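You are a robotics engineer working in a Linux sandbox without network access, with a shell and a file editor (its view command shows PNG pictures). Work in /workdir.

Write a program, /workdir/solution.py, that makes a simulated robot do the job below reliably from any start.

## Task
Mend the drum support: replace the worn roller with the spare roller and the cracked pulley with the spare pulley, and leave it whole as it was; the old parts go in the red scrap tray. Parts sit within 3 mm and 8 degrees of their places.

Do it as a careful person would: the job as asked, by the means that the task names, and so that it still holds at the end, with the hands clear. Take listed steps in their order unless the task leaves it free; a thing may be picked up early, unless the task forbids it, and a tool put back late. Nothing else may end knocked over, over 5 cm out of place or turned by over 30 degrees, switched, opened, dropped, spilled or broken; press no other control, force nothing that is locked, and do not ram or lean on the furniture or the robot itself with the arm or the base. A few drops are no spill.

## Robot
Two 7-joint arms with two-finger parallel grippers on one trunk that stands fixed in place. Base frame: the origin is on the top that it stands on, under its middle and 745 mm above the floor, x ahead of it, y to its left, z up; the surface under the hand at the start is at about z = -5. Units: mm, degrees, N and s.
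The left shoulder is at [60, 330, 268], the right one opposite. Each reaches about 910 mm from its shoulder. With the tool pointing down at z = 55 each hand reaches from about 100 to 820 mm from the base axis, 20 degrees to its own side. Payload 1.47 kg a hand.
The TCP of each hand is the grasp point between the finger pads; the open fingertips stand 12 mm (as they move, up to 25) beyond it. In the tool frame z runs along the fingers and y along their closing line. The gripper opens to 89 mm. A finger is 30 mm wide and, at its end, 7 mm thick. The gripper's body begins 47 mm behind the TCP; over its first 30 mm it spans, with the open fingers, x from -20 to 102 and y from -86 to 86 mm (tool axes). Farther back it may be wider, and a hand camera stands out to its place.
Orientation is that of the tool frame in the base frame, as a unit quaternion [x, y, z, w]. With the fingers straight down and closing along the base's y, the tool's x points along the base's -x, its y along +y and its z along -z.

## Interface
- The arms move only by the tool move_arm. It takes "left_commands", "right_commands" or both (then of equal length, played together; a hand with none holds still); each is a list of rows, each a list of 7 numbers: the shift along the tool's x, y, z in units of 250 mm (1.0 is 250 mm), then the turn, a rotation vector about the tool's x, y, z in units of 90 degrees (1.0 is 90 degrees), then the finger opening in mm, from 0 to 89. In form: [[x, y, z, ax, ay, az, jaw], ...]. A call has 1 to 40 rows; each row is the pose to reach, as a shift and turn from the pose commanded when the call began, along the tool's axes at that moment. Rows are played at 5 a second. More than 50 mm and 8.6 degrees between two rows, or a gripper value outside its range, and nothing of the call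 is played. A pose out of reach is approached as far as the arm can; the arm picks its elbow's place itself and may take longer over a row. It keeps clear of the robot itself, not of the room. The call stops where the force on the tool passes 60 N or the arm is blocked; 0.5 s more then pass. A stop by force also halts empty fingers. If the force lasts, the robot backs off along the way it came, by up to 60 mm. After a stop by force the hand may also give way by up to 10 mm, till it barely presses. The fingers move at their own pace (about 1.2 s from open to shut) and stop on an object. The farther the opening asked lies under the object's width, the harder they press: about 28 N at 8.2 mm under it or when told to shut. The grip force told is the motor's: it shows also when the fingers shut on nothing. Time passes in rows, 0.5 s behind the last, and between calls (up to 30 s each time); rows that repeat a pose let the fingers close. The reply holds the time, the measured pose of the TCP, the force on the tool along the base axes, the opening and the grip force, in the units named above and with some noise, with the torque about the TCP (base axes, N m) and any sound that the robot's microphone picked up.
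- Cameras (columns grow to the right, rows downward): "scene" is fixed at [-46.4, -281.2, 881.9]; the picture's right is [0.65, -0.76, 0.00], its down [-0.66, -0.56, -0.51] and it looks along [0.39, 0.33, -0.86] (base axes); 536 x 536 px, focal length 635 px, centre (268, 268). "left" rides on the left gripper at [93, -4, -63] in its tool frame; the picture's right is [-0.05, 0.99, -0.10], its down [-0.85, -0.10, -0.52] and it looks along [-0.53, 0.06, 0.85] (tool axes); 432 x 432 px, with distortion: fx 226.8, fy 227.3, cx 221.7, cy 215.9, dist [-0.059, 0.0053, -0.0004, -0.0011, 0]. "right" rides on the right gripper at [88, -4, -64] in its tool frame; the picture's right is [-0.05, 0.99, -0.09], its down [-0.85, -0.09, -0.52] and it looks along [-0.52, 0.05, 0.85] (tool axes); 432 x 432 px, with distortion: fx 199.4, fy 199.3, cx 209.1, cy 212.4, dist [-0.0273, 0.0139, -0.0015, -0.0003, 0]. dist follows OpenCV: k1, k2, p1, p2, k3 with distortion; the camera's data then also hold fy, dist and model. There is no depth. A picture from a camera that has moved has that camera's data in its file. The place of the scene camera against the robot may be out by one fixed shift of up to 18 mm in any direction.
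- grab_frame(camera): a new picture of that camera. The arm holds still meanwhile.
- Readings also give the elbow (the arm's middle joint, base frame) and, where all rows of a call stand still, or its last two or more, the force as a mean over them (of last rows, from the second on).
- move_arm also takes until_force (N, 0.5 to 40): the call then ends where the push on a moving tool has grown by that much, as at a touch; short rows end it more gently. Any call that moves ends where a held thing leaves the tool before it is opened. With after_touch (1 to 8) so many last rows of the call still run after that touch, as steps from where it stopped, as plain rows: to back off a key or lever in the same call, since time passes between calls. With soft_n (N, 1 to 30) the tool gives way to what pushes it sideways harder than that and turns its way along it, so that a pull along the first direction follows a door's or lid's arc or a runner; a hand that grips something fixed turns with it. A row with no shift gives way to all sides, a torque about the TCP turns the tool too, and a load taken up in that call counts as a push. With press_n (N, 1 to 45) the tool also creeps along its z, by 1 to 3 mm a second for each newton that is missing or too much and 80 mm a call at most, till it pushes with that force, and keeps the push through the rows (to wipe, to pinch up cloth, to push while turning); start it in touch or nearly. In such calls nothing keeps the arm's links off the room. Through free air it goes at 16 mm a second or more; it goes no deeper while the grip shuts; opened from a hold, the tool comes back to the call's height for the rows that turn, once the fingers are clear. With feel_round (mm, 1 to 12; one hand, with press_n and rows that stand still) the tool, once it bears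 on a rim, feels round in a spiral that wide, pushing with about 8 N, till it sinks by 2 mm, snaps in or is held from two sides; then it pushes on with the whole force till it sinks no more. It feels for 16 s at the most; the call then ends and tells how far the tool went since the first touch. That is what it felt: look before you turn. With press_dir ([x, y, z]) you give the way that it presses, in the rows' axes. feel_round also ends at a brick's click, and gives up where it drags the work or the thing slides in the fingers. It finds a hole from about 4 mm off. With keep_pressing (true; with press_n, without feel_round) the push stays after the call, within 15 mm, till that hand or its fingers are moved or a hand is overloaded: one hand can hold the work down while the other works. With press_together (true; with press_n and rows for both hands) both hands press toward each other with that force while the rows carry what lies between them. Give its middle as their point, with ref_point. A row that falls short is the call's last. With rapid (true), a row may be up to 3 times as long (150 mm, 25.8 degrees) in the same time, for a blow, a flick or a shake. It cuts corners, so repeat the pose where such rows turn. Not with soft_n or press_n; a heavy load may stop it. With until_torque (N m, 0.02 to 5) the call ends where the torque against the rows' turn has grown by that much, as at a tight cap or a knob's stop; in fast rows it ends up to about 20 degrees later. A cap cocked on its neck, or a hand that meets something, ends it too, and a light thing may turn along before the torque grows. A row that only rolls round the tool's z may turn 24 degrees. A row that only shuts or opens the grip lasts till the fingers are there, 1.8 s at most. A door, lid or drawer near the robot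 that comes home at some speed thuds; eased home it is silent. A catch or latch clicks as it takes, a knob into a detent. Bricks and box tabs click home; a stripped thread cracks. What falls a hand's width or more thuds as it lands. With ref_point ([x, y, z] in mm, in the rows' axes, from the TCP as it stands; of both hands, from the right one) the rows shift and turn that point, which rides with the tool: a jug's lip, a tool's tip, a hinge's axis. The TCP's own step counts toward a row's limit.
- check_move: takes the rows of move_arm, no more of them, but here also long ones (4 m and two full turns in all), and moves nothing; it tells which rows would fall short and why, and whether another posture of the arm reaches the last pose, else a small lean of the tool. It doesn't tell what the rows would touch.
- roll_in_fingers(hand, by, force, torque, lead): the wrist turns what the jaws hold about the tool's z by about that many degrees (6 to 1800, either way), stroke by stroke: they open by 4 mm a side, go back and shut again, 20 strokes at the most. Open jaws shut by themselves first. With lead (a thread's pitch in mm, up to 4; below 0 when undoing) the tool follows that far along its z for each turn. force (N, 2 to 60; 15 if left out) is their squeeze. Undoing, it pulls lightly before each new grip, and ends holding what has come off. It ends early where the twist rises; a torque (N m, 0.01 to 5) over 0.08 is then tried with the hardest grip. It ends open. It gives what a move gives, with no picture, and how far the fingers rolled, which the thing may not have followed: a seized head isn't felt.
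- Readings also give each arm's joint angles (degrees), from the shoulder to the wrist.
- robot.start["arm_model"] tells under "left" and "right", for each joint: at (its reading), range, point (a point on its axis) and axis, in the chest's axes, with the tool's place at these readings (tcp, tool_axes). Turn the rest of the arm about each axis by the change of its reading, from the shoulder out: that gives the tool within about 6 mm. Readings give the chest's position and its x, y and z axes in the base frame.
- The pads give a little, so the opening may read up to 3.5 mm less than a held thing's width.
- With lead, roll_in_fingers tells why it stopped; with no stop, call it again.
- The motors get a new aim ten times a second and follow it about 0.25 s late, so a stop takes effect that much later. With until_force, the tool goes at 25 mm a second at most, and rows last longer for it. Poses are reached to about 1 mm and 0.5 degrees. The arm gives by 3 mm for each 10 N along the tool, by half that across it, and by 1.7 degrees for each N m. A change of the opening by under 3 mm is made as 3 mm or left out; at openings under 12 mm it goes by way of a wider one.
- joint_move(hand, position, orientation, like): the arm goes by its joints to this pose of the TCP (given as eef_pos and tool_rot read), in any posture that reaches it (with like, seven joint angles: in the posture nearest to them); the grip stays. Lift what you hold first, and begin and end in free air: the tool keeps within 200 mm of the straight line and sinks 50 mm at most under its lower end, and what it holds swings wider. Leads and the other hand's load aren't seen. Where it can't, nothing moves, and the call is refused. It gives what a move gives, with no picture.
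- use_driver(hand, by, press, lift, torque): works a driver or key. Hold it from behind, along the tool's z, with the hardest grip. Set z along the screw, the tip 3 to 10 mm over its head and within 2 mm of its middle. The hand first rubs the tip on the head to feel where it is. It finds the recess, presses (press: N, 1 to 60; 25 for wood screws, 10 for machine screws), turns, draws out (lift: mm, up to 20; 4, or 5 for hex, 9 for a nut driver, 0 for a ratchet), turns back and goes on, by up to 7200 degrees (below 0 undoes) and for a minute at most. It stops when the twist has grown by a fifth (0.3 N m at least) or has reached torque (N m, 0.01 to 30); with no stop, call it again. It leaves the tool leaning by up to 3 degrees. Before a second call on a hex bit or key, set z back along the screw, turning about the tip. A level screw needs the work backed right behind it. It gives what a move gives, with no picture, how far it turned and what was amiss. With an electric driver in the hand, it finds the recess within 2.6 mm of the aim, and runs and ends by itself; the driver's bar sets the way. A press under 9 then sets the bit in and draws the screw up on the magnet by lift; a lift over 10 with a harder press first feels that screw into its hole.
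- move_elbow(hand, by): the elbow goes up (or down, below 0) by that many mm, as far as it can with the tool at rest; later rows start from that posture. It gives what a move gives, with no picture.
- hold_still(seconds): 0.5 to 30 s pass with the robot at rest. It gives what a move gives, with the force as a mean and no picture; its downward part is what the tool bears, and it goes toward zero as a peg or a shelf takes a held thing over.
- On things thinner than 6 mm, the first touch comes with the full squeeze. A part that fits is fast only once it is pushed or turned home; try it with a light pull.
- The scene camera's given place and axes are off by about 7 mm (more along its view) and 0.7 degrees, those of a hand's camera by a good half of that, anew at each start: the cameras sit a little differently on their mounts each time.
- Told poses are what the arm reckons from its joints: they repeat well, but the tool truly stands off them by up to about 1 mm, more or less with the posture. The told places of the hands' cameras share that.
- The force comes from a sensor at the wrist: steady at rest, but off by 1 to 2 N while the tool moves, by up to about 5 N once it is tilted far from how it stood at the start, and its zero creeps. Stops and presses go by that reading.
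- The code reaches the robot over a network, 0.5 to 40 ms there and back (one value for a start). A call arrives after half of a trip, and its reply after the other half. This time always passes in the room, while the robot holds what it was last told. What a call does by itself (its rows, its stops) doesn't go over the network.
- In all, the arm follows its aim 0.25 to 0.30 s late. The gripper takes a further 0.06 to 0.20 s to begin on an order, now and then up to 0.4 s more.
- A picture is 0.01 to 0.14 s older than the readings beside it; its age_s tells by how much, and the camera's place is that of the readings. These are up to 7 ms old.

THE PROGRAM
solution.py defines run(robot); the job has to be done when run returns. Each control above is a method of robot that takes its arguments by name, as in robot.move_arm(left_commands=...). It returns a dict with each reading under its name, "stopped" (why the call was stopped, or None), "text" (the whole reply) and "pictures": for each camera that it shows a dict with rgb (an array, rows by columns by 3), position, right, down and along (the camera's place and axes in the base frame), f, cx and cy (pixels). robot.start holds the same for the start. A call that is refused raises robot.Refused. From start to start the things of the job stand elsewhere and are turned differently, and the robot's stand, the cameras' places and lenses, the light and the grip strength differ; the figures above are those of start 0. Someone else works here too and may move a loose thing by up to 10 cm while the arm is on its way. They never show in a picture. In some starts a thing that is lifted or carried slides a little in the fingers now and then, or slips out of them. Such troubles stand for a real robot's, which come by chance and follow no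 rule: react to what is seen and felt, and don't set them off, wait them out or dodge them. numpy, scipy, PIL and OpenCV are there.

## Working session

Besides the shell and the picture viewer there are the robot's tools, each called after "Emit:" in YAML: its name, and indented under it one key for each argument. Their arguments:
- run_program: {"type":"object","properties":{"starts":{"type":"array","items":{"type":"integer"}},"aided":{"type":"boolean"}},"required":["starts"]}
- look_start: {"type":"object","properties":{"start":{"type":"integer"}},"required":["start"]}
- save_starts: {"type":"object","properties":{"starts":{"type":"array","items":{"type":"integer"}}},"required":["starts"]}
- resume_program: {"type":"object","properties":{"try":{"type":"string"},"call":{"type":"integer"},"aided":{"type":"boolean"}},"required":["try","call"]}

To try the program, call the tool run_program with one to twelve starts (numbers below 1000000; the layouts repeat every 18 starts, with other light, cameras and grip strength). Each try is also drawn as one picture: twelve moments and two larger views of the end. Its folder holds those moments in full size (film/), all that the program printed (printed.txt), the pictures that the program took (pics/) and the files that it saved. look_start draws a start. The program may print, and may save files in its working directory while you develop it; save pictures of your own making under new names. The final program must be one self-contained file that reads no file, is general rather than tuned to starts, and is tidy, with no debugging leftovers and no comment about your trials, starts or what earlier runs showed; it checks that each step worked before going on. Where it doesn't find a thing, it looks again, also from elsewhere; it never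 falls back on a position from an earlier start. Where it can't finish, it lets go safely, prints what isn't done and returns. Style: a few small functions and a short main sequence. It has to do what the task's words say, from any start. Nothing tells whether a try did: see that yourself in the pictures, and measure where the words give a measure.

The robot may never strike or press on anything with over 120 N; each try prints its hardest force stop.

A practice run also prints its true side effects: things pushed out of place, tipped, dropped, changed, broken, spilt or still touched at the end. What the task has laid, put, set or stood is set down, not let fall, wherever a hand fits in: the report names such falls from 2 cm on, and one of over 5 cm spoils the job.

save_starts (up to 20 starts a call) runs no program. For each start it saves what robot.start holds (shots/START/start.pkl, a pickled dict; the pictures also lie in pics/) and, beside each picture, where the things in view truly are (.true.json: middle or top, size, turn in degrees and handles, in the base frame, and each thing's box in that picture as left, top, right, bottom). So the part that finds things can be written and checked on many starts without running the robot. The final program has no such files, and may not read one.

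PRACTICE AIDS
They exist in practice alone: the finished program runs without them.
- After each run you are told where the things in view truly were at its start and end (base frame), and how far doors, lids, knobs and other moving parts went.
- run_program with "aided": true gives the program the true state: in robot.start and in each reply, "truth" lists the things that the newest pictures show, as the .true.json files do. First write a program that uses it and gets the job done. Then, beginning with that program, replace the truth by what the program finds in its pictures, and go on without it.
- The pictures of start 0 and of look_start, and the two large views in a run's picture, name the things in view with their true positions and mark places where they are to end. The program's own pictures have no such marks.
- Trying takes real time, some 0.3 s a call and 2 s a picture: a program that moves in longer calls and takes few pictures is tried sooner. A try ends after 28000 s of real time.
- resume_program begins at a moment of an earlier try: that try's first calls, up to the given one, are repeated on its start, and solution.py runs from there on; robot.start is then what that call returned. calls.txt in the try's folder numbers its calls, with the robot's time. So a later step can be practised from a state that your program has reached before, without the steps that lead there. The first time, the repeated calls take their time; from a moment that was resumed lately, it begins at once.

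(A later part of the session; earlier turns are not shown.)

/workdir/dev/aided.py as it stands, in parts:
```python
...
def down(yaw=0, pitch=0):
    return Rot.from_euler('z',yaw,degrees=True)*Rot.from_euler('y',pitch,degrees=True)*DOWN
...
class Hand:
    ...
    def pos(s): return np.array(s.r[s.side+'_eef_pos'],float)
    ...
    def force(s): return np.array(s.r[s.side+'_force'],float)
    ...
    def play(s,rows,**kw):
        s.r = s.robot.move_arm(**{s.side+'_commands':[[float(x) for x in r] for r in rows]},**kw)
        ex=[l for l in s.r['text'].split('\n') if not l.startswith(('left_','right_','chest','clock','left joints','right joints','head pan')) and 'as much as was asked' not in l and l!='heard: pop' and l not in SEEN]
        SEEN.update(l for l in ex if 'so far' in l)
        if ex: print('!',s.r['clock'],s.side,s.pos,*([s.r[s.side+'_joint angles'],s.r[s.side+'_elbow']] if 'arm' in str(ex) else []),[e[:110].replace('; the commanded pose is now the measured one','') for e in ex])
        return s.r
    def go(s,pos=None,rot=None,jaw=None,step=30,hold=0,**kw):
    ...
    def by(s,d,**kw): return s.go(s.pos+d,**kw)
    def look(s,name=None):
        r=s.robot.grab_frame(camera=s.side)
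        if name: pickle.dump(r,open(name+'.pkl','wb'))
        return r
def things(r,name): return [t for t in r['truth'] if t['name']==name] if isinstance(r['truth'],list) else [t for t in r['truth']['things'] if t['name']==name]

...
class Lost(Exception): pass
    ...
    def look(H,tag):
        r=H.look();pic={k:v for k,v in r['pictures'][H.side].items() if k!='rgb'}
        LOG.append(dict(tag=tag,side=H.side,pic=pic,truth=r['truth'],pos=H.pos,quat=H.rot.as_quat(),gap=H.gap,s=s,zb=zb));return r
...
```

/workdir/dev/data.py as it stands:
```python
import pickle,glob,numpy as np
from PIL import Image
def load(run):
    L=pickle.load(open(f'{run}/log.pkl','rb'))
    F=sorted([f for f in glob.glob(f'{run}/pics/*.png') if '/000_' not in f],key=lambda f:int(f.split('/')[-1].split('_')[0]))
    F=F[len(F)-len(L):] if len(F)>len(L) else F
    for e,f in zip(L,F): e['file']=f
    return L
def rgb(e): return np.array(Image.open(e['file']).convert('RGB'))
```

Emit:
run_program:
  starts: [18,19,20,4,5,6,8,9,10,13,15,16]
  aided: true

```text
start 18: the program ran to its end; ended at 285 s after 232 calls; force stops 0; side effects: none; picture: runs/011_start18/film.png
truly, at the start (base frame, mm): spare roller middle [328.0, -233.0, 14.0], turned -16.0 degrees; support roller middle [359.0, -35.0, 36.0], turned -91.0 degrees; spare pulley middle [318.0, -305.0, 14.0], turned -28.0 degrees; thrust collar middle [361.0, 163.0, 52.0], turned -91.0 degrees; thrust collar middle [359.0, -35.0, 52.0], turned -91.0 degrees; retaining cap middle [361.0, 163.0, 68.0], turned -91.0 degrees; retaining cap middle [359.0, -35.0, 68.0], turned -91.0 degrees; retaining cap middle [360.0, 64.0, 57.0], turned -91.0 degrees; worn roller middle [361.0, 163.0, 36.0], turned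 -91.0 degrees; cracked pulley middle [360.0, 64.0, 36.0], turned -91.0 degrees; scrap top [396.0, 343.0, 7.0], turned 98.0 degrees; drum support middle [366.0, 64.0, 38.0], turned -91.0 degrees; roller kit board middle [358.0, 50.0, 5.0], turned -91.0 degrees; leaflet middle [654.0, 11.0, 127.0], turned -94.0 degrees; red scrap tray middle [396.0, 343.0, 18.0], turned 98.0 degrees
truly, at the end (base frame, mm): spare roller middle [361.0, 163.0, 36.0], turned 40.0 degrees; support roller middle [359.0, -35.0, 36.0], turned -91.0 degrees; spare pulley middle [359.0, 64.0, 36.0], turned -4.0 degrees; thrust collar middle [361.0, 163.0, 52.0], turned -89.0 degrees; retaining cap middle [361.0, 163.0, 69.0], turned -93.0 degrees; retaining cap middle [359.0, -35.0, 68.0], turned -91.0 degrees; retaining cap middle [360.0, 65.0, 58.0], turned -89.0 degrees; worn roller middle [391.0, 380.0, 18.0], turned -53.0 degrees; cracked pulley middle [402.0, 307.0, 18.0], turned -64.0 degrees; scrap top [396.0, 343.0, 7.0], turned 98.0 degrees; red scrap tray middle [396.0, 343.0, 18.0], turned 98.0 degrees; roller kit board middle [358.0, 50.0, 5.0], turned -91.0 degrees; drum support middle [366.0, 64.0, 38.0], turned -91.0 degrees; leaflet middle [654.0, 11.0, 127.0], turned -94.0 degrees; hose seal box middle [651.0, -547.0, 30.0], turned -65.0 degrees
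blocked spare roller -45 8
press 8 1.1 [-2.5 -0.5  8. ]
press 16 1.0 [-2.7  0.6 16.6]
press 24 -7.1 [-2.2  1.7 21.6]
press 32 -12.0 [-2.7  1.9 33.2]
fitted retaining cap -11.97447006755182
press 8 0.5 [-0.7  0.6  8. ]
press 16 0.4 [-0.5  1.3 15.2]
press 24 -1.7 [-1.3  2.2 24.9]
press 32 -1.7 [-0.3  1.1 31.4]
fitted retaining cap -1.684649429303505

start 19: the program ran to its end; ended at 235 s after 180 calls; force stops 1, the hardest at 140 N; side effects: dr base was pushed out of place; picture: runs/011_start19/film.png
truly, at the start (base frame, mm): spare roller middle [422.0, -286.0, 10.0], turned 118.0 degrees; support roller middle [362.0, -76.0, 31.0], turned -79.0 degrees; spare pulley middle [313.0, -291.0, 10.0], turned -32.0 degrees; thrust collar middle [327.0, 107.0, 46.0], turned -79.0 degrees; thrust collar middle [362.0, -76.0, 46.0], turned -79.0 degrees; retaining cap middle [327.0, 107.0, 61.0], turned -79.0 degrees; retaining cap middle [362.0, -76.0, 61.0], turned -79.0 degrees; retaining cap middle [344.0, 15.0, 51.0], turned -79.0 degrees; worn roller middle [327.0, 107.0, 31.0], turned -79.0 degrees; cracked pulley middle [344.0, 15.0, 31.0], turned -79.0 degrees; scrap top [327.0, 312.0, 4.0], turned 146.0 degrees; leaflet middle [624.0, 30.0, 124.0], turned -88.0 degrees; drum support middle [350.0, 16.0, 33.0], turned -79.0 degrees; roller kit board middle [333.0, 19.0, 1.0], turned -87.0 degrees; red scrap tray middle [327.0, 312.0, 14.0], turned 146.0 degrees
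truly, at the end (base frame, mm): spare roller middle [327.0, 107.0, 10.0], turned 152.0 degrees; support roller middle [325.0, -108.0, 31.0], turned -64.0 degrees; spare pulley middle [347.0, 21.0, 10.0], turned 10.0 degrees; thrust collar middle [294.0, 333.0, 29.0], turned -43.0 degrees; thrust collar middle [236.0, 13.0, 18.0], turned 154.0 degrees; retaining cap middle [294.0, 334.0, 44.0], turned -57.0 degrees; retaining cap middle [399.0, -199.0, 14.0], turned -86.0 degrees; retaining cap middle [271.0, -81.0, 22.0], turned -63.0 degrees; worn roller middle [295.0, 333.0, 14.0], turned -43.0 degrees; cracked pulley middle [358.0, 291.0, 14.0], turned -51.0 degrees; scrap top [327.0, 312.0, 4.0], turned 146.0 degrees; drum support middle [289.0, -22.0, 33.0], turned -64.0 degrees; roller kit board middle [333.0, 19.0, 1.0], turned -87.0 degrees; red scrap tray middle [327.0, 312.0, 14.0], turned 146.0 degrees; leaflet middle [624.0, 30.0, 124.0], turned -88.0 degrees; hose seal box middle [697.0, -473.0, 26.0], turned -113.0 degrees
OFF held retaining cap [-0.66 -0.56 -0.7 ] 8
OFF held retaining cap [ 1.02  1.02 -0.9 ] 8
OFF left retaining cap [ 3.14 -2.23 51.07] 0
OFF find thrust collar [   2.   -221.     -0.64] 0
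LOST thrust collar [ 329.7 -114.7  110.1] 27.6
! 90.5 left [258.9 -12.7  77.7] ['stops so far: 1, the hardest at 140 N', 'stopped in row 2 (left hand): the force on the tool passed its limit at 140 N (the readings are from after the']
OFF left thrust collar [-16.58  20.61  12.28] 180
OFF find worn roller [-80. -53.   0.] 0
OFF find retaining cap [-57.   -43.    -0.13] 0
OFF left retaining cap [ 0.7   0.44 12.07] 0
OFF find cracked pulley [-60. -40.   0.] 0
fitted spare roller -2.70000000000001
OFF left spare roller [  0.   0. -21.] 0
feel spare pulley -28
! 219.9 right [344.7  19.5  51.2] ['the right tool went since the first touch: [-0.4, 3.5, -1.3]']
fitted spare pulley 5.799999999999983
OFF left spare pulley [  3.   6. -21.] 0
OFF find thrust collar [-21.58  25.61  12.28] 180
ABORT

start 20: the program ran to its end; ended at 277 s after 223 calls; force stops 0; side effects: none; picture: runs/011_start20/film.png
truly, at the start (base frame, mm): spare roller middle [381.0, -102.0, 12.0], turned -21.0 degrees; support roller middle [375.0, 52.0, 33.0], turned -75.0 degrees; spare pulley middle [452.0, -295.0, 4.0], turned -97.0 degrees; thrust collar middle [327.0, 232.0, 48.0], turned -75.0 degrees; thrust collar middle [375.0, 52.0, 48.0], turned -75.0 degrees; retaining cap middle [327.0, 232.0, 63.0], turned -75.0 degrees; retaining cap middle [375.0, 52.0, 63.0], turned -75.0 degrees; retaining cap middle [351.0, 142.0, 53.0], turned -75.0 degrees; worn roller middle [327.0, 232.0, 33.0], turned -75.0 degrees; cracked pulley middle [351.0, 142.0, 33.0], turned -75.0 degrees; scrap top [298.0, 413.0, 6.0], turned -168.0 degrees; drum support middle [356.0, 143.0, 35.0], turned -75.0 degrees; roller kit board middle [353.0, 129.0, 4.0], turned -77.0 degrees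; red scrap tray middle [298.0, 413.0, 16.0], turned -168.0 degrees; leaflet middle [634.0, 212.0, 126.0], turned -76.0 degrees
truly, at the end (base frame, mm): spare roller middle [327.0, 232.0, 33.0], turned -12.0 degrees; support roller middle [375.0, 52.0, 33.0], turned -75.0 degrees; spare pulley middle [351.0, 142.0, 33.0], turned -57.0 degrees; retaining cap middle [327.0, 232.0, 63.0], turned -76.0 degrees; retaining cap middle [375.0, 52.0, 63.0], turned -75.0 degrees; retaining cap middle [351.0, 142.0, 53.0], turned -74.0 degrees; worn roller middle [261.0, 405.0, 16.0], turned -39.0 degrees; cracked pulley middle [335.0, 422.0, 16.0], turned -42.0 degrees; scrap top [298.0, 413.0, 6.0], turned -168.0 degrees; red scrap tray middle [298.0, 413.0, 16.0], turned -168.0 degrees; drum support middle [356.0, 143.0, 35.0], turned -75.0 degrees; roller kit board middle [353.0, 129.0, 4.0], turned -77.0 degrees; leaflet middle [634.0, 212.0, 126.0], turned -76.0 degrees
press 8 1.2 [-2.3 -1.   7.4]
! 247.0 left [326.4 231.3  80.1] ['heard: snap']
press 16 0.1 [-2.1  1.7 16.4]
! 269.6 left [350.6 141.8  69.8] ['heard: snap']
press 8 -0.1 [-3.6  0.2  8.5]

start 4: the program ran to its end; ended at 278 s after 225 calls; force stops 0; side effects: none; picture: runs/011_start4/film.png
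truly, at the start (base frame, mm): spare roller middle [363.0, -332.0, 11.0], turned -74.0 degrees; support roller middle [295.0, -157.0, 32.0], turned -95.0 degrees; spare pulley middle [248.0, -409.0, 11.0], turned -23.0 degrees; thrust collar middle [295.0, -157.0, 47.0], turned -95.0 degrees; retaining cap middle [310.0, 29.0, 62.0], turned -95.0 degrees; retaining cap middle [295.0, -157.0, 62.0], turned -95.0 degrees; retaining cap middle [303.0, -64.0, 52.0], turned -95.0 degrees; worn roller middle [310.0, 29.0, 32.0], turned -95.0 degrees; cracked pulley middle [303.0, -64.0, 32.0], turned -95.0 degrees; scrap top [358.0, 212.0, 5.0], turned 82.0 degrees; leaflet middle [586.0, -135.0, 125.0], turned -91.0 degrees; drum support middle [308.0, -64.0, 34.0], turned -95.0 degrees; roller kit board middle [307.0, -64.0, 2.0], turned -95.0 degrees; red scrap tray middle [358.0, 212.0, 15.0], turned 82.0 degrees; hose seal box middle [610.0, -624.0, 26.0], turned -74.0 degrees
truly, at the end (base frame, mm): spare roller middle [310.0, 28.0, 32.0], turned -48.0 degrees; support roller middle [295.0, -157.0, 32.0], turned -95.0 degrees; spare pulley middle [303.0, -64.0, 32.0], turned 26.0 degrees; retaining cap middle [310.0, 29.0, 62.0], turned -96.0 degrees; retaining cap middle [295.0, -157.0, 62.0], turned -95.0 degrees; retaining cap middle [303.0, -64.0, 52.0], turned -95.0 degrees; worn roller middle [363.0, 250.0, 15.0], turned -76.0 degrees; cracked pulley middle [352.0, 174.0, 15.0], turned -88.0 degrees; scrap top [358.0, 212.0, 5.0], turned 82.0 degrees; red scrap tray middle [358.0, 212.0, 15.0], turned 82.0 degrees; leaflet middle [586.0, -135.0, 125.0], turned -91.0 degrees; drum support middle [308.0, -64.0, 34.0], turned -95.0 degrees; roller kit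 board middle [307.0, -64.0, 2.0], turned -95.0 degrees; hose seal box middle [610.0, -624.0, 26.0], turned -74.0 degrees
press 8 0.6 [-1.3  0.8  7.4]
press 16 0.4 [ 0.3  0.3 13.1]
! 247.0 left [311.3  28.9  67.4] ['heard: snap']
press 24 -11.1 [-3.5  6.4 27.6]
fitted retaining cap -11.081854181225253
press 8 0.7 [-1.4  1.4  8.8]
! 271.0 left [303.1 -64.2  67.4] ['heard: snap']
press 16 -1.0 [-1.7  2.6 16.2]

start 5: the program ran to its end; ended at 302 s after 232 calls; force stops 0; side effects: none; picture: runs/011_start5/film.png
truly, at the start (base frame, mm): spare roller middle [451.0, -124.0, 10.0], turned 52.0 degrees; support roller middle [370.0, 35.0, 31.0], turned -73.0 degrees; spare pulley middle [474.0, -201.0, 10.0], turned -111.0 degrees; thrust collar middle [370.0, 35.0, 46.0], turned -73.0 degrees; retaining cap middle [314.0, 212.0, 61.0], turned -73.0 degrees; retaining cap middle [370.0, 35.0, 61.0], turned -73.0 degrees; retaining cap middle [342.0, 123.0, 50.0], turned -73.0 degrees; worn roller middle [314.0, 212.0, 31.0], turned -73.0 degrees; cracked pulley middle [342.0, 123.0, 31.0], turned -73.0 degrees; scrap top [321.0, 412.0, 4.0], turned -74.0 degrees; drum support middle [347.0, 125.0, 32.0], turned -73.0 degrees; roller kit board middle [336.0, 142.0, 1.0], turned -79.0 degrees; leaflet middle [610.0, 318.0, 124.0], turned -79.0 degrees; red scrap tray middle [321.0, 412.0, 15.0], turned -74.0 degrees
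truly, at the end (base frame, mm): spare roller middle [311.0, 212.0, 31.0], turned 72.0 degrees; support roller middle [368.0, 36.0, 31.0], turned -72.0 degrees; spare pulley middle [339.0, 124.0, 31.0], turned -81.0 degrees; retaining cap middle [310.0, 212.0, 61.0], turned -75.0 degrees; retaining cap middle [368.0, 36.0, 61.0], turned -72.0 degrees; retaining cap middle [339.0, 124.0, 50.0], turned -74.0 degrees; worn roller middle [331.0, 375.0, 14.0], turned -50.0 degrees; cracked pulley middle [311.0, 449.0, 14.0], turned -35.0 degrees; scrap top [321.0, 412.0, 4.0], turned -74.0 degrees; red scrap tray middle [321.0, 412.0, 15.0], turned -74.0 degrees; leaflet middle [610.0, 318.0, 124.0], turned -79.0 degrees; roller kit board middle [336.0, 142.0, 1.0], turned -79.0 degrees; drum support middle [344.0, 126.0, 32.0], turned -72.0 degrees; hose seal box middle [780.0, -339.0, 26.0], turned -113.0 degrees
feel spare roller -4
! 174.8 right [314.9 209.8  43.8] ['the right tool went since the first touch: [-0.4, -2.0, 0.0]', 'stopped in row 2 (right hand): it sank and bears again, or is held from two sides; the commanded pose is now t']
feel thrust collar -1
! 231.1 left [312.5 209.2  66.5] ['the left tool went since the first touch: [-2.6, -0.7, -24.3]', 'stopped in row 2 (left hand): it sank and bears again, or is held from two sides; the commanded pose is now th']
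feel retaining cap -2
! 253.2 left [313.8 210.2  76.9] ['the left tool went since the first touch: [-1.7, -1.3, -13.5]', 'heard: snap', 'stopped in row 2 (left hand): it sank and bears again, or is held from two sides; the commanded pose is now th']
press 8 -0.9 [2.  0.2 6. ]
press 16 -1.0 [-1.5 -0.6 15.8]
press 24 -4.3 [-1.3  0.4 21.8]
press 32 -12.3 [ 1.2  2.  28.5]
fitted retaining cap -12.33044491031913
OFF left retaining cap [-2.   -1.   -0.13] 0
feel retaining cap -1
! 286.2 left [340.6 123.1  67. ] ['the left tool went since the first touch: [-3.5, -0.6, -13.5]', 'heard: snap', 'stopped in row 2 (left hand): it sank and bears again, or is held from two sides; the commanded pose is now th']
press 8 -0.7 [-0.1 -0.8  7.4]
press 16 -1.0 [ 1.1 -0.1 13.7]
press 24 -2.1 [-1.1 -0.4 21.6]
press 32 -2.1 [ 0.  -0.9 30.1]
fitted retaining cap -2.1324481714418937
OFF left retaining cap [-3.    1.   -0.93] 0

start 6: the program ran to its end; ended at 279 s after 224 calls; force stops 0; side effects: none; picture: runs/011_start6/film.png
truly, at the start (base frame, mm): spare roller middle [476.0, -339.0, 18.0], turned 74.0 degrees; support roller middle [349.0, -163.0, 40.0], turned -98.0 degrees; spare pulley middle [368.0, -478.0, 18.0], turned -137.0 degrees; thrust collar middle [375.0, 34.0, 56.0], turned -98.0 degrees; thrust collar middle [349.0, -163.0, 56.0], turned -98.0 degrees; retaining cap middle [375.0, 34.0, 72.0], turned -98.0 degrees; retaining cap middle [349.0, -163.0, 72.0], turned -98.0 degrees; retaining cap middle [362.0, -64.0, 61.0], turned -98.0 degrees; worn roller middle [375.0, 34.0, 40.0], turned -98.0 degrees; cracked pulley middle [362.0, -64.0, 40.0], turned -98.0 degrees; scrap top [422.0, 237.0, 11.0], turned 163.0 degrees; leaflet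 middle [680.0, 11.0, 131.0], turned -92.0 degrees; drum support middle [368.0, -65.0, 42.0], turned -98.0 degrees; roller kit board middle [387.0, -75.0, 8.0], turned -93.0 degrees; red scrap tray middle [422.0, 237.0, 23.0], turned 163.0 degrees
truly, at the end (base frame, mm): spare roller middle [375.0, 35.0, 40.0], turned 98.0 degrees; support roller middle [349.0, -163.0, 40.0], turned -98.0 degrees; spare pulley middle [362.0, -64.0, 40.0], turned -88.0 degrees; thrust collar middle [375.0, 34.0, 56.0], turned -95.0 degrees; thrust collar middle [349.0, -163.0, 56.0], turned -98.0 degrees; retaining cap middle [375.0, 35.0, 72.0], turned -98.0 degrees; retaining cap middle [349.0, -163.0, 72.0], turned -98.0 degrees; retaining cap middle [362.0, -64.0, 61.0], turned -98.0 degrees; worn roller middle [386.0, 248.0, 22.0], turned -74.0 degrees; cracked pulley middle [459.0, 226.0, 22.0], turned -75.0 degrees; scrap top [422.0, 237.0, 11.0], turned 163.0 degrees; red scrap tray middle [422.0, 237.0, 23.0], turned 163.0 degrees; leaflet middle [680.0, 11.0, 131.0], turned -92.0 degrees; drum support middle [368.0, -65.0, 42.0], turned -98.0 degrees; roller kit board middle [387.0, -75.0, 8.0], turned -93.0 degrees
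press 8 1.2 [-0.9  0.8  7.5]
! 246.5 left [375.6  34.5  88.5] ['heard: snap']
press 16 0.2 [-0.9  1.1 16.1]
press 8 0.4 [-0.6  0.3  7.9]
! 271.1 left [362.6 -64.4  77.1] ['heard: snap']
press 16 -0.9 [-1.8  1.3 16.9]

start 8: the program ran to its end; ended at 106 s after 90 calls; force stops 0; side effects: dr base was pushed out of place; picture: runs/011_start8/film.png
truly, at the start (base frame, mm): spare roller middle [297.0, -308.0, 18.0], turned 123.0 degrees; support roller middle [363.0, 1.0, 40.0], turned -99.0 degrees; spare pulley middle [355.0, -239.0, 18.0], turned -131.0 degrees; thrust collar middle [395.0, 196.0, 56.0], turned -99.0 degrees; thrust collar middle [363.0, 1.0, 56.0], turned -99.0 degrees; retaining cap middle [395.0, 196.0, 72.0], turned -99.0 degrees; retaining cap middle [363.0, 1.0, 72.0], turned -99.0 degrees; retaining cap middle [379.0, 99.0, 61.0], turned -99.0 degrees; worn roller middle [395.0, 196.0, 40.0], turned -99.0 degrees; cracked pulley middle [379.0, 99.0, 40.0], turned -99.0 degrees; scrap top [435.0, 379.0, 11.0], turned 89.0 degrees; drum support middle [385.0, 98.0, 42.0], turned -99.0 degrees; red scrap tray middle [435.0, 379.0, 22.0], turned 89.0 degrees; roller kit board middle [376.0, 88.0, 9.0], turned -99.0 degrees; leaflet middle [672.0, 54.0, 131.0], turned -98.0 degrees
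truly, at the end (base frame, mm): spare roller middle [297.0, -308.0, 18.0], turned 123.0 degrees; support roller middle [344.0, -11.0, 40.0], turned -78.0 degrees; spare pulley middle [355.0, -239.0, 18.0], turned -131.0 degrees; thrust collar middle [303.0, 181.0, 56.0], turned -78.0 degrees; thrust collar middle [344.0, -11.0, 56.0], turned -78.0 degrees; retaining cap middle [303.0, 182.0, 72.0], turned -88.0 degrees; retaining cap middle [344.0, -11.0, 73.0], turned -82.0 degrees; retaining cap middle [323.0, 85.0, 61.0], turned -78.0 degrees; worn roller middle [303.0, 182.0, 40.0], turned -78.0 degrees; cracked pulley middle [323.0, 86.0, 40.0], turned -78.0 degrees; scrap top [435.0, 379.0, 11.0], turned 89.0 degrees; drum support middle [329.0, 86.0, 42.0], turned -78.0 degrees; roller kit board middle [376.0, 88.0, 9.0], turned -99.0 degrees; leaflet middle [672.0, 54.0, 131.0], turned -98.0 degrees; red scrap tray middle [435.0, 379.0, 22.0], turned 89.0 degrees; hose seal box middle [594.0, -506.0, 30.0], turned -98.0 degrees
OFF held retaining cap [-0.36 -0.11 -0.62] 6
OFF held retaining cap [ 1.98  0.49 -6.47] 6
OFF left retaining cap [ 2.5   4.89 54.2 ] 0
OFF find thrust collar [ -50.   -207.     -0.47] 0
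LOST thrust collar [344.9 -11.3 121.1] 29.7
LOST thrust collar [343.7 -10.9 120.3] 29.2
LOST thrust collar [345.1 -10.6 121. ] 29.2
LOST thrust collar [343.3 -10.5 120.5] 28.8
ABORT

start 9: the program ran to its end; ended at 282 s after 226 calls; force stops 0; side effects: none; picture: runs/011_start9/film.png
truly, at the start (base frame, mm): spare roller middle [443.0, -209.0, 19.0], turned 68.0 degrees; support roller middle [391.0, -83.0, 39.0], turned -81.0 degrees; spare pulley middle [513.0, -316.0, 19.0], turned -148.0 degrees; thrust collar middle [362.0, 104.0, 55.0], turned -81.0 degrees; thrust collar middle [391.0, -83.0, 55.0], turned -81.0 degrees; retaining cap middle [362.0, 104.0, 70.0], turned -81.0 degrees; retaining cap middle [391.0, -83.0, 70.0], turned -81.0 degrees; retaining cap middle [376.0, 11.0, 60.0], turned -81.0 degrees; worn roller middle [362.0, 104.0, 39.0], turned -81.0 degrees; cracked pulley middle [376.0, 11.0, 39.0], turned -81.0 degrees; scrap top [331.0, 298.0, 12.0], turned 175.0 degrees; drum support middle [382.0, 11.0, 41.0], turned -81.0 degrees; leaflet middle [659.0, 189.0, 132.0], turned -81.0 degrees; roller kit board middle [380.0, 11.0, 10.0], turned -81.0 degrees; red scrap tray middle [331.0, 298.0, 23.0], turned 175.0 degrees
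truly, at the end (base frame, mm): spare roller middle [363.0, 105.0, 39.0], turned 86.0 degrees; support roller middle [390.0, -82.0, 39.0], turned -81.0 degrees; spare pulley middle [377.0, 11.0, 39.0], turned -111.0 degrees; retaining cap middle [362.0, 105.0, 70.0], turned -70.0 degrees; retaining cap middle [391.0, -82.0, 70.0], turned -81.0 degrees; retaining cap middle [377.0, 11.0, 60.0], turned -82.0 degrees; worn roller middle [293.0, 301.0, 22.0], turned -67.0 degrees; cracked pulley middle [369.0, 294.0, 22.0], turned -66.0 degrees; scrap top [331.0, 298.0, 12.0], turned 175.0 degrees; red scrap tray middle [331.0, 298.0, 23.0], turned 175.0 degrees; leaflet middle [659.0, 189.0, 132.0], turned -81.0 degrees; drum support middle [382.0, 12.0, 41.0], turned -81.0 degrees; roller kit board middle [380.0, 11.0, 10.0], turned -81.0 degrees; hose seal box middle [779.0, -469.0, 33.0], turned -62.0 degrees
feel spare roller -14
! 175.6 right [363.  103.5  53.9] ['the right tool went since the first touch: [0.0, -0.1, -0.1]', 'stopped in row 2 (right hand): it sank and bears again, or is held from two sides; the commanded pose is now t']
press 8 0.9 [-1.4 -1.1  6. ]
press 16 -0.9 [-1.7  0.  16.3]
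! 250.7 left [361.8 103.9  74.8] ['heard: snap']
press 24 -12.5 [-3.8  2.1 23.8]
fitted retaining cap -12.473934311670163
press 8 1.4 [-1.1  1.2  7.6]
! 274.7 left [376.9  11.5  76.7] ['heard: snap']
press 16 0.1 [-1.2  2.5 15.3]

start 10: the program ran to its end; ended at 287 s after 232 calls; force stops 0; side effects: none; picture: runs/011_start10/film.png
truly, at the start (base frame, mm): spare roller middle [475.0, -269.0, 15.0], turned 177.0 degrees; support roller middle [410.0, -57.0, 36.0], turned -79.0 degrees; spare pulley middle [506.0, -197.0, 15.0], turned -25.0 degrees; thrust collar middle [410.0, -57.0, 52.0], turned -79.0 degrees; retaining cap middle [373.0, 131.0, 67.0], turned -79.0 degrees; retaining cap middle [410.0, -57.0, 67.0], turned -79.0 degrees; retaining cap middle [392.0, 37.0, 57.0], turned -79.0 degrees; worn roller middle [373.0, 131.0, 36.0], turned -79.0 degrees; cracked pulley middle [392.0, 37.0, 36.0], turned -79.0 degrees; scrap top [359.0, 306.0, 8.0], turned 107.0 degrees; drum support middle [397.0, 38.0, 38.0], turned -79.0 degrees; red scrap tray middle [359.0, 306.0, 18.0], turned 107.0 degrees; roller kit board middle [384.0, 39.0, 6.0], turned -79.0 degrees; leaflet middle [662.0, 114.0, 129.0], turned -78.0 degrees
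truly, at the end (base frame, mm): spare roller middle [374.0, 131.0, 36.0], turned -150.0 degrees; support roller middle [410.0, -57.0, 36.0], turned -79.0 degrees; spare pulley middle [392.0, 37.0, 36.0], turned 0.0 degrees; retaining cap middle [373.0, 131.0, 67.0], turned -79.0 degrees; retaining cap middle [410.0, -57.0, 67.0], turned -79.0 degrees; retaining cap middle [392.0, 37.0, 57.0], turned -66.0 degrees; worn roller middle [346.0, 342.0, 19.0], turned -58.0 degrees; cracked pulley middle [368.0, 269.0, 19.0], turned -72.0 degrees; scrap top [359.0, 306.0, 8.0], turned 107.0 degrees; red scrap tray middle [359.0, 306.0, 18.0], turned 107.0 degrees; drum support middle [397.0, 38.0, 38.0], turned -79.0 degrees; roller kit board middle [384.0, 39.0, 6.0], turned -79.0 degrees; leaflet middle [662.0, 114.0, 129.0], turned -78.0 degrees
OFF held worn roller [-1.18 -1.95 -1.09] 0
OFF held cracked pulley [-1.92 -1.83 -0.82] 2
OFF left cracked pulley [-2.11 -0.66  0.63] 0
press 8 1.6 [-2.1  0.   8. ]
press 16 1.5 [-1.   0.7 15.8]
! 246.7 left [373.2 131.8  83.1] ['heard: snap']
press 24 0.5 [ 0.   0.4 22.1]
OFF around retaining cap [-16. -80.   0.] 0
OFF find retaining cap [-16.9 -79.6   0. ] 0
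press 8 1.1 [-0.8  0.9  7.2]
! 279.8 left [392.6  37.7  72.6] ['heard: snap']
press 16 -0.0 [-2.1  0.4 16. ]

start 13: the program ran to its end; ended at 299 s after 225 calls; force stops 0; side effects: none; picture: runs/011_start13/film.png
truly, at the start (base frame, mm): spare roller middle [531.0, -394.0, 15.0], turned -2.0 degrees; support roller middle [395.0, -199.0, 36.0], turned -76.0 degrees; spare pulley middle [547.0, -315.0, 15.0], turned 12.0 degrees; thrust collar middle [395.0, -199.0, 51.0], turned -76.0 degrees; retaining cap middle [348.0, -19.0, 66.0], turned -76.0 degrees; retaining cap middle [395.0, -199.0, 66.0], turned -76.0 degrees; retaining cap middle [372.0, -109.0, 56.0], turned -76.0 degrees; worn roller middle [348.0, -19.0, 36.0], turned -76.0 degrees; cracked pulley middle [372.0, -109.0, 36.0], turned -76.0 degrees; scrap top [331.0, 167.0, 9.0], turned 101.0 degrees; leaflet middle [647.0, -6.0, 129.0], turned -77.0 degrees; drum support middle [377.0, -108.0, 38.0], turned -76.0 degrees; roller kit board middle [375.0, -108.0, 7.0], turned -76.0 degrees; red scrap tray middle [331.0, 167.0, 20.0], turned 101.0 degrees
truly, at the end (base frame, mm): spare roller middle [348.0, -20.0, 36.0], turned 51.0 degrees; support roller middle [395.0, -200.0, 36.0], turned -75.0 degrees; spare pulley middle [371.0, -110.0, 36.0], turned 45.0 degrees; thrust collar middle [395.0, -200.0, 51.0], turned -75.0 degrees; retaining cap middle [348.0, -20.0, 66.0], turned -76.0 degrees; retaining cap middle [395.0, -200.0, 66.0], turned -75.0 degrees; retaining cap middle [371.0, -110.0, 56.0], turned -76.0 degrees; worn roller middle [324.0, 204.0, 19.0], turned -76.0 degrees; cracked pulley middle [339.0, 129.0, 19.0], turned -79.0 degrees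; scrap top [331.0, 167.0, 9.0], turned 101.0 degrees; red scrap tray middle [331.0, 167.0, 20.0], turned 101.0 degrees; drum support middle [377.0, -109.0, 38.0], turned -75.0 degrees; roller kit board middle [375.0, -108.0, 7.0], turned -76.0 degrees; leaflet middle [647.0, -6.0, 129.0], turned -77.0 degrees
feel spare pulley -3
! 214.9 right [ 371.6 -110.4   49.8] ['the right tool went since the first touch: [-1.2, -1.0, 0.0]']
OFF held thrust collar [ 0.76  0.28 -3.3 ] 0
press 8 0.4 [-0.7 -0.5  7.7]
! 265.5 left [348.9 -19.5  83.9] ['heard: snap']
press 16 -0.7 [-0.8  0.3 16. ]
press 8 1.2 [-1.  0.  8.]
! 290.7 left [ 372.1 -109.8   72.8] ['heard: snap']
press 16 0.1 [-1.8  1.5 16.6]

start 15: the program ran to its end; ended at 299 s after 232 calls; force stops 0; side effects: none; picture: runs/011_start15/film.png
truly, at the start (base frame, mm): spare roller middle [347.0, -329.0, 16.0], turned -160.0 degrees; support roller middle [319.0, -60.0, 36.0], turned -89.0 degrees; spare pulley middle [295.0, -385.0, 11.0], turned -97.0 degrees; thrust collar middle [319.0, -60.0, 52.0], turned -89.0 degrees; retaining cap middle [315.0, 128.0, 67.0], turned -89.0 degrees; retaining cap middle [319.0, -60.0, 67.0], turned -89.0 degrees; retaining cap middle [317.0, 34.0, 56.0], turned -89.0 degrees; worn roller middle [315.0, 128.0, 36.0], turned -89.0 degrees; cracked pulley middle [317.0, 34.0, 36.0], turned -89.0 degrees; scrap top [340.0, 307.0, 9.0], turned 91.0 degrees; drum support middle [323.0, 34.0, 38.0], turned -89.0 degrees; leaflet middle [614.0, -2.0, 129.0], turned -89.0 degrees; roller kit board middle [322.0, 42.0, 7.0], turned -88.0 degrees; red scrap tray middle [340.0, 307.0, 21.0], turned 91.0 degrees
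truly, at the end (base frame, mm): spare roller middle [313.0, 129.0, 36.0], turned -129.0 degrees; support roller middle [318.0, -59.0, 36.0], turned -89.0 degrees; spare pulley middle [316.0, 34.0, 36.0], turned -56.0 degrees; thrust collar middle [314.0, 128.0, 52.0], turned -74.0 degrees; thrust collar middle [318.0, -59.0, 52.0], turned -89.0 degrees; retaining cap middle [313.0, 129.0, 67.0], turned -90.0 degrees; retaining cap middle [318.0, -59.0, 67.0], turned -89.0 degrees; retaining cap middle [316.0, 35.0, 57.0], turned -92.0 degrees; worn roller middle [339.0, 345.0, 20.0], turned -57.0 degrees; cracked pulley middle [341.0, 269.0, 20.0], turned -72.0 degrees; scrap top [340.0, 307.0, 9.0], turned 91.0 degrees; red scrap tray middle [340.0, 307.0, 21.0], turned 91.0 degrees; drum support middle [321.0, 35.0, 38.0], turned -89.0 degrees; roller kit board middle [322.0, 42.0, 7.0], turned -88.0 degrees; leaflet middle [614.0, -2.0, 129.0], turned -89.0 degrees
feel spare roller 0
! 172.3 right [313.8 128.3  49.8] ['the right tool went since the first touch: [-1.9, -0.3, -45.0]', 'stopped in row 2 (right hand): it sank and bears again, or is held from two sides; the commanded pose is now t']
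OFF find spare pulley [0. 0. 0.] 11
OFF hover spare pulley [0. 0. 0.] 11
OFF around spare pulley [0. 0. 0.] 11
OFF shut spare pulley [1. 0. 1.] 11
OFF held spare pulley [0.3 0.2 0.1] 11
OFF held spare pulley [-0.74  0.2  -0.7 ] 11
OFF held spare pulley [ 0.61 -0.71  0.1 ] 12
feel spare pulley -8
! 202.6 right [316.2  33.5  75.4] ['the right tool went since the first touch: [-1.1, -0.2, -1.9]', 'stopped in row 2 (right hand): it sank and bears again, or is held from two sides; the commanded pose is now t']
fitted spare pulley 25.900000000000006
feel retaining cap -1
! 250.4 left [313.5 128.8  83.6] ['the left tool went since the first touch: [-2.7, 1.5, -13.7]', 'heard: snap', 'stopped in row 2 (left hand): it sank and bears again, or is held from two sides; the commanded pose is now th']
press 8 -0.7 [-0.3  1.5  7.7]
press 16 -0.8 [-1.1  0.9 16.3]
press 24 -5.0 [-1.   0.2 22.1]
press 32 -13.0 [-0.3  1.8 29.9]
fitted retaining cap -13.046820405310967
OFF left retaining cap [-2.    1.    0.45] 0
feel retaining cap 0
! 284.0 left [315.4  35.   73.4] ['the left tool went since the first touch: [-0.7, 0.4, -11.8]', 'heard: snap', 'stopped in row 2 (left hand): it sank and bears again, or is held from two sides; the commanded pose is now th']
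press 8 -0.0 [ 4.8 -3.6  1.9]
press 16 -0.9 [ 0.6  0.4 15.6]
press 24 -1.7 [-1.1 -0.3 23.4]
press 32 -1.8 [ 1.7 -1.7 28.8]
fitted retaining cap -1.8078965758210757

start 16: the program ran to its end; ended at 270 s after 224 calls; force stops 0; side effects: none; picture: runs/011_start16/film.png
truly, at the start (base frame, mm): spare roller middle [518.0, -230.0, 13.0], turned -42.0 degrees; support roller middle [381.0, -83.0, 34.0], turned -79.0 degrees; spare pulley middle [421.0, -384.0, 13.0], turned 92.0 degrees; thrust collar middle [381.0, -83.0, 50.0], turned -79.0 degrees; retaining cap middle [345.0, 107.0, 66.0], turned -79.0 degrees; retaining cap middle [381.0, -83.0, 66.0], turned -79.0 degrees; retaining cap middle [363.0, 12.0, 55.0], turned -79.0 degrees; worn roller middle [345.0, 107.0, 34.0], turned -79.0 degrees; cracked pulley middle [363.0, 12.0, 34.0], turned -79.0 degrees; scrap top [375.0, 287.0, 6.0], turned 99.0 degrees; drum support middle [369.0, 13.0, 36.0], turned -79.0 degrees; roller kit board middle [389.0, 17.0, 4.0], turned -80.0 degrees; red scrap tray middle [375.0, 287.0, 16.0], turned 99.0 degrees; leaflet middle [679.0, 108.0, 126.0], turned -78.0 degrees
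truly, at the end (base frame, mm): spare roller middle [345.0, 107.0, 34.0], turned -14.0 degrees; support roller middle [381.0, -83.0, 34.0], turned -79.0 degrees; spare pulley middle [363.0, 12.0, 34.0], turned 142.0 degrees; retaining cap middle [345.0, 107.0, 66.0], turned -81.0 degrees; retaining cap middle [381.0, -83.0, 66.0], turned -79.0 degrees; retaining cap middle [363.0, 12.0, 55.0], turned -79.0 degrees; worn roller middle [370.0, 325.0, 17.0], turned -62.0 degrees; cracked pulley middle [381.0, 250.0, 17.0], turned -74.0 degrees; scrap top [375.0, 287.0, 6.0], turned 99.0 degrees; red scrap tray middle [375.0, 287.0, 16.0], turned 99.0 degrees; drum support middle [369.0, 13.0, 36.0], turned -79.0 degrees; roller kit board middle [389.0, 17.0, 4.0], turned -80.0 degrees; leaflet middle [679.0, 108.0, 126.0], turned -78.0 degrees
press 8 1.7 [-0.5  0.6  8.2]
! 239.1 left [345.9 107.2  81.6] ['heard: snap']
press 16 0.3 [-1.5  1.3 15.6]
press 8 0.6 [-0.4  1.8  9.2]
! 263.1 left [363.1  11.6  71.2] ['heard: snap']
press 16 -0.6 [ 0.5  0.2 14.1]
```

```bash
cd /workdir
sed -n '1,/^class Lost/p' dev/aided.py | head -n -1 > dev/lib0.py; sed -i "s/ and l!='heard: pop'//" dev/lib0.py; cat dev/lib0.py > solution.py; cat >> solution.py <<'EOF'
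def run(robot):
    L,R=Hand(robot,'left'),Hand(robot,'right');L.sg=1;R.sg=-1
    g=lambda n:things(robot.start,n)[0]
    C=lambda n:np.array(g(n)['centre'])
    w,p=C('worn roller'),C('cracked pulley')
    s=g('roller kit board')['size'][0]/858.6
    zb=w[2]-32.5*s
    u=(w-p)/np.linalg.norm(w-p);f=np.array([-u[1],u[0],0]);Y=np.degrees(np.arctan2(-f[1],-f[0]))
    def ny(H,pt):
        az=np.degrees(np.arctan2(330-H.sg*pt[1],pt[0]-60))
        return H.sg*max(H.sg*Y+25,65-az)
    def home(H):
        q=p+u*300*H.sg-f*50;q[2]=240;yaw=ny(H,q)
        az=np.degrees(np.arctan2(330-H.sg*q[1],q[0]-60))
        H.r=robot.joint_move(hand=H.side,position=q.tolist(),orientation=down(yaw).as_quat().tolist(),like=[az-35,-20,35,130,0,60,-200+az+H.sg*yaw])
    home(R);home(L)
    Z=lambda q,z:np.r_[q[:2],zb+z*s]
    up=np.array([0,0,1.])
    for top,hold in ((Z(w,75),Z(p,64)),(Z(p,64),Z(2*p-w,75))):
        o=Rot.from_rotvec(-f*35,degrees=True)*down(Y-10)
        q=hold-o.apply([0,0,24.3])+up*4+u*5
        R.go(q+up*60,o,jaw=0);R.go(q+up*10,o);R.go(q-up*10,o,step=2,until_force=3)
        R.play([[0,0,0,0,0,0,0]]*6,press_n=30,press_dir=o.inv().apply(-up).tolist(),keep_pressing=True);print('hold',R.pos-q,R.force,R.r['right_joint angles'],R.r['right_elbow'])
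        q=top+up*(24.6-18*s);ol=down(ny(L,q))
        L.go(q+up*50,ol,jaw=42);L.go(q,ol,step=5,until_force=5);L.go(q,ol)
        L.jaw=18;L.play([[0,0,0,0,0,0,18]]*2)
        F=[]
        for k in range(12):
            L.play([[0,0,-.6/250,0,0,0,18]]);F.append((round(float(L.pos[2]-q[2]),1),float(L.force[2])))
            if 'heard' in L.r['text']:break
        print('pull',F[-3:],L.r['right_force'])
        L.by(up*4)
        R.r=L.r;R.by(up*60);R.by(-u*150)
        L.play([[0,0,0,0,0,0,18]]*8,press_n=4,soft_n=1)
        L.jaw=42;L.play([[0,0,0,0,0,0,42]]*2);L.go(top+up*32,ol);L.jaw=0;L.play([[0,0,0,0,0,0,0]]*2)
        L.by(-up*15,step=2,until_force=3);z=L.pos[2]
        for n in (12,24,36,45):
            L.play([[0,0,0,0,0,0,0]]*6,press_n=n,soft_n=2)
            if 'heard' in L.r['text']:break
        print('press',n,round(L.pos[2]-z,1),L.force)
        L.by(up*60);L.by(u*100)
    R.look()
EOF
```

```text
(no output)
```

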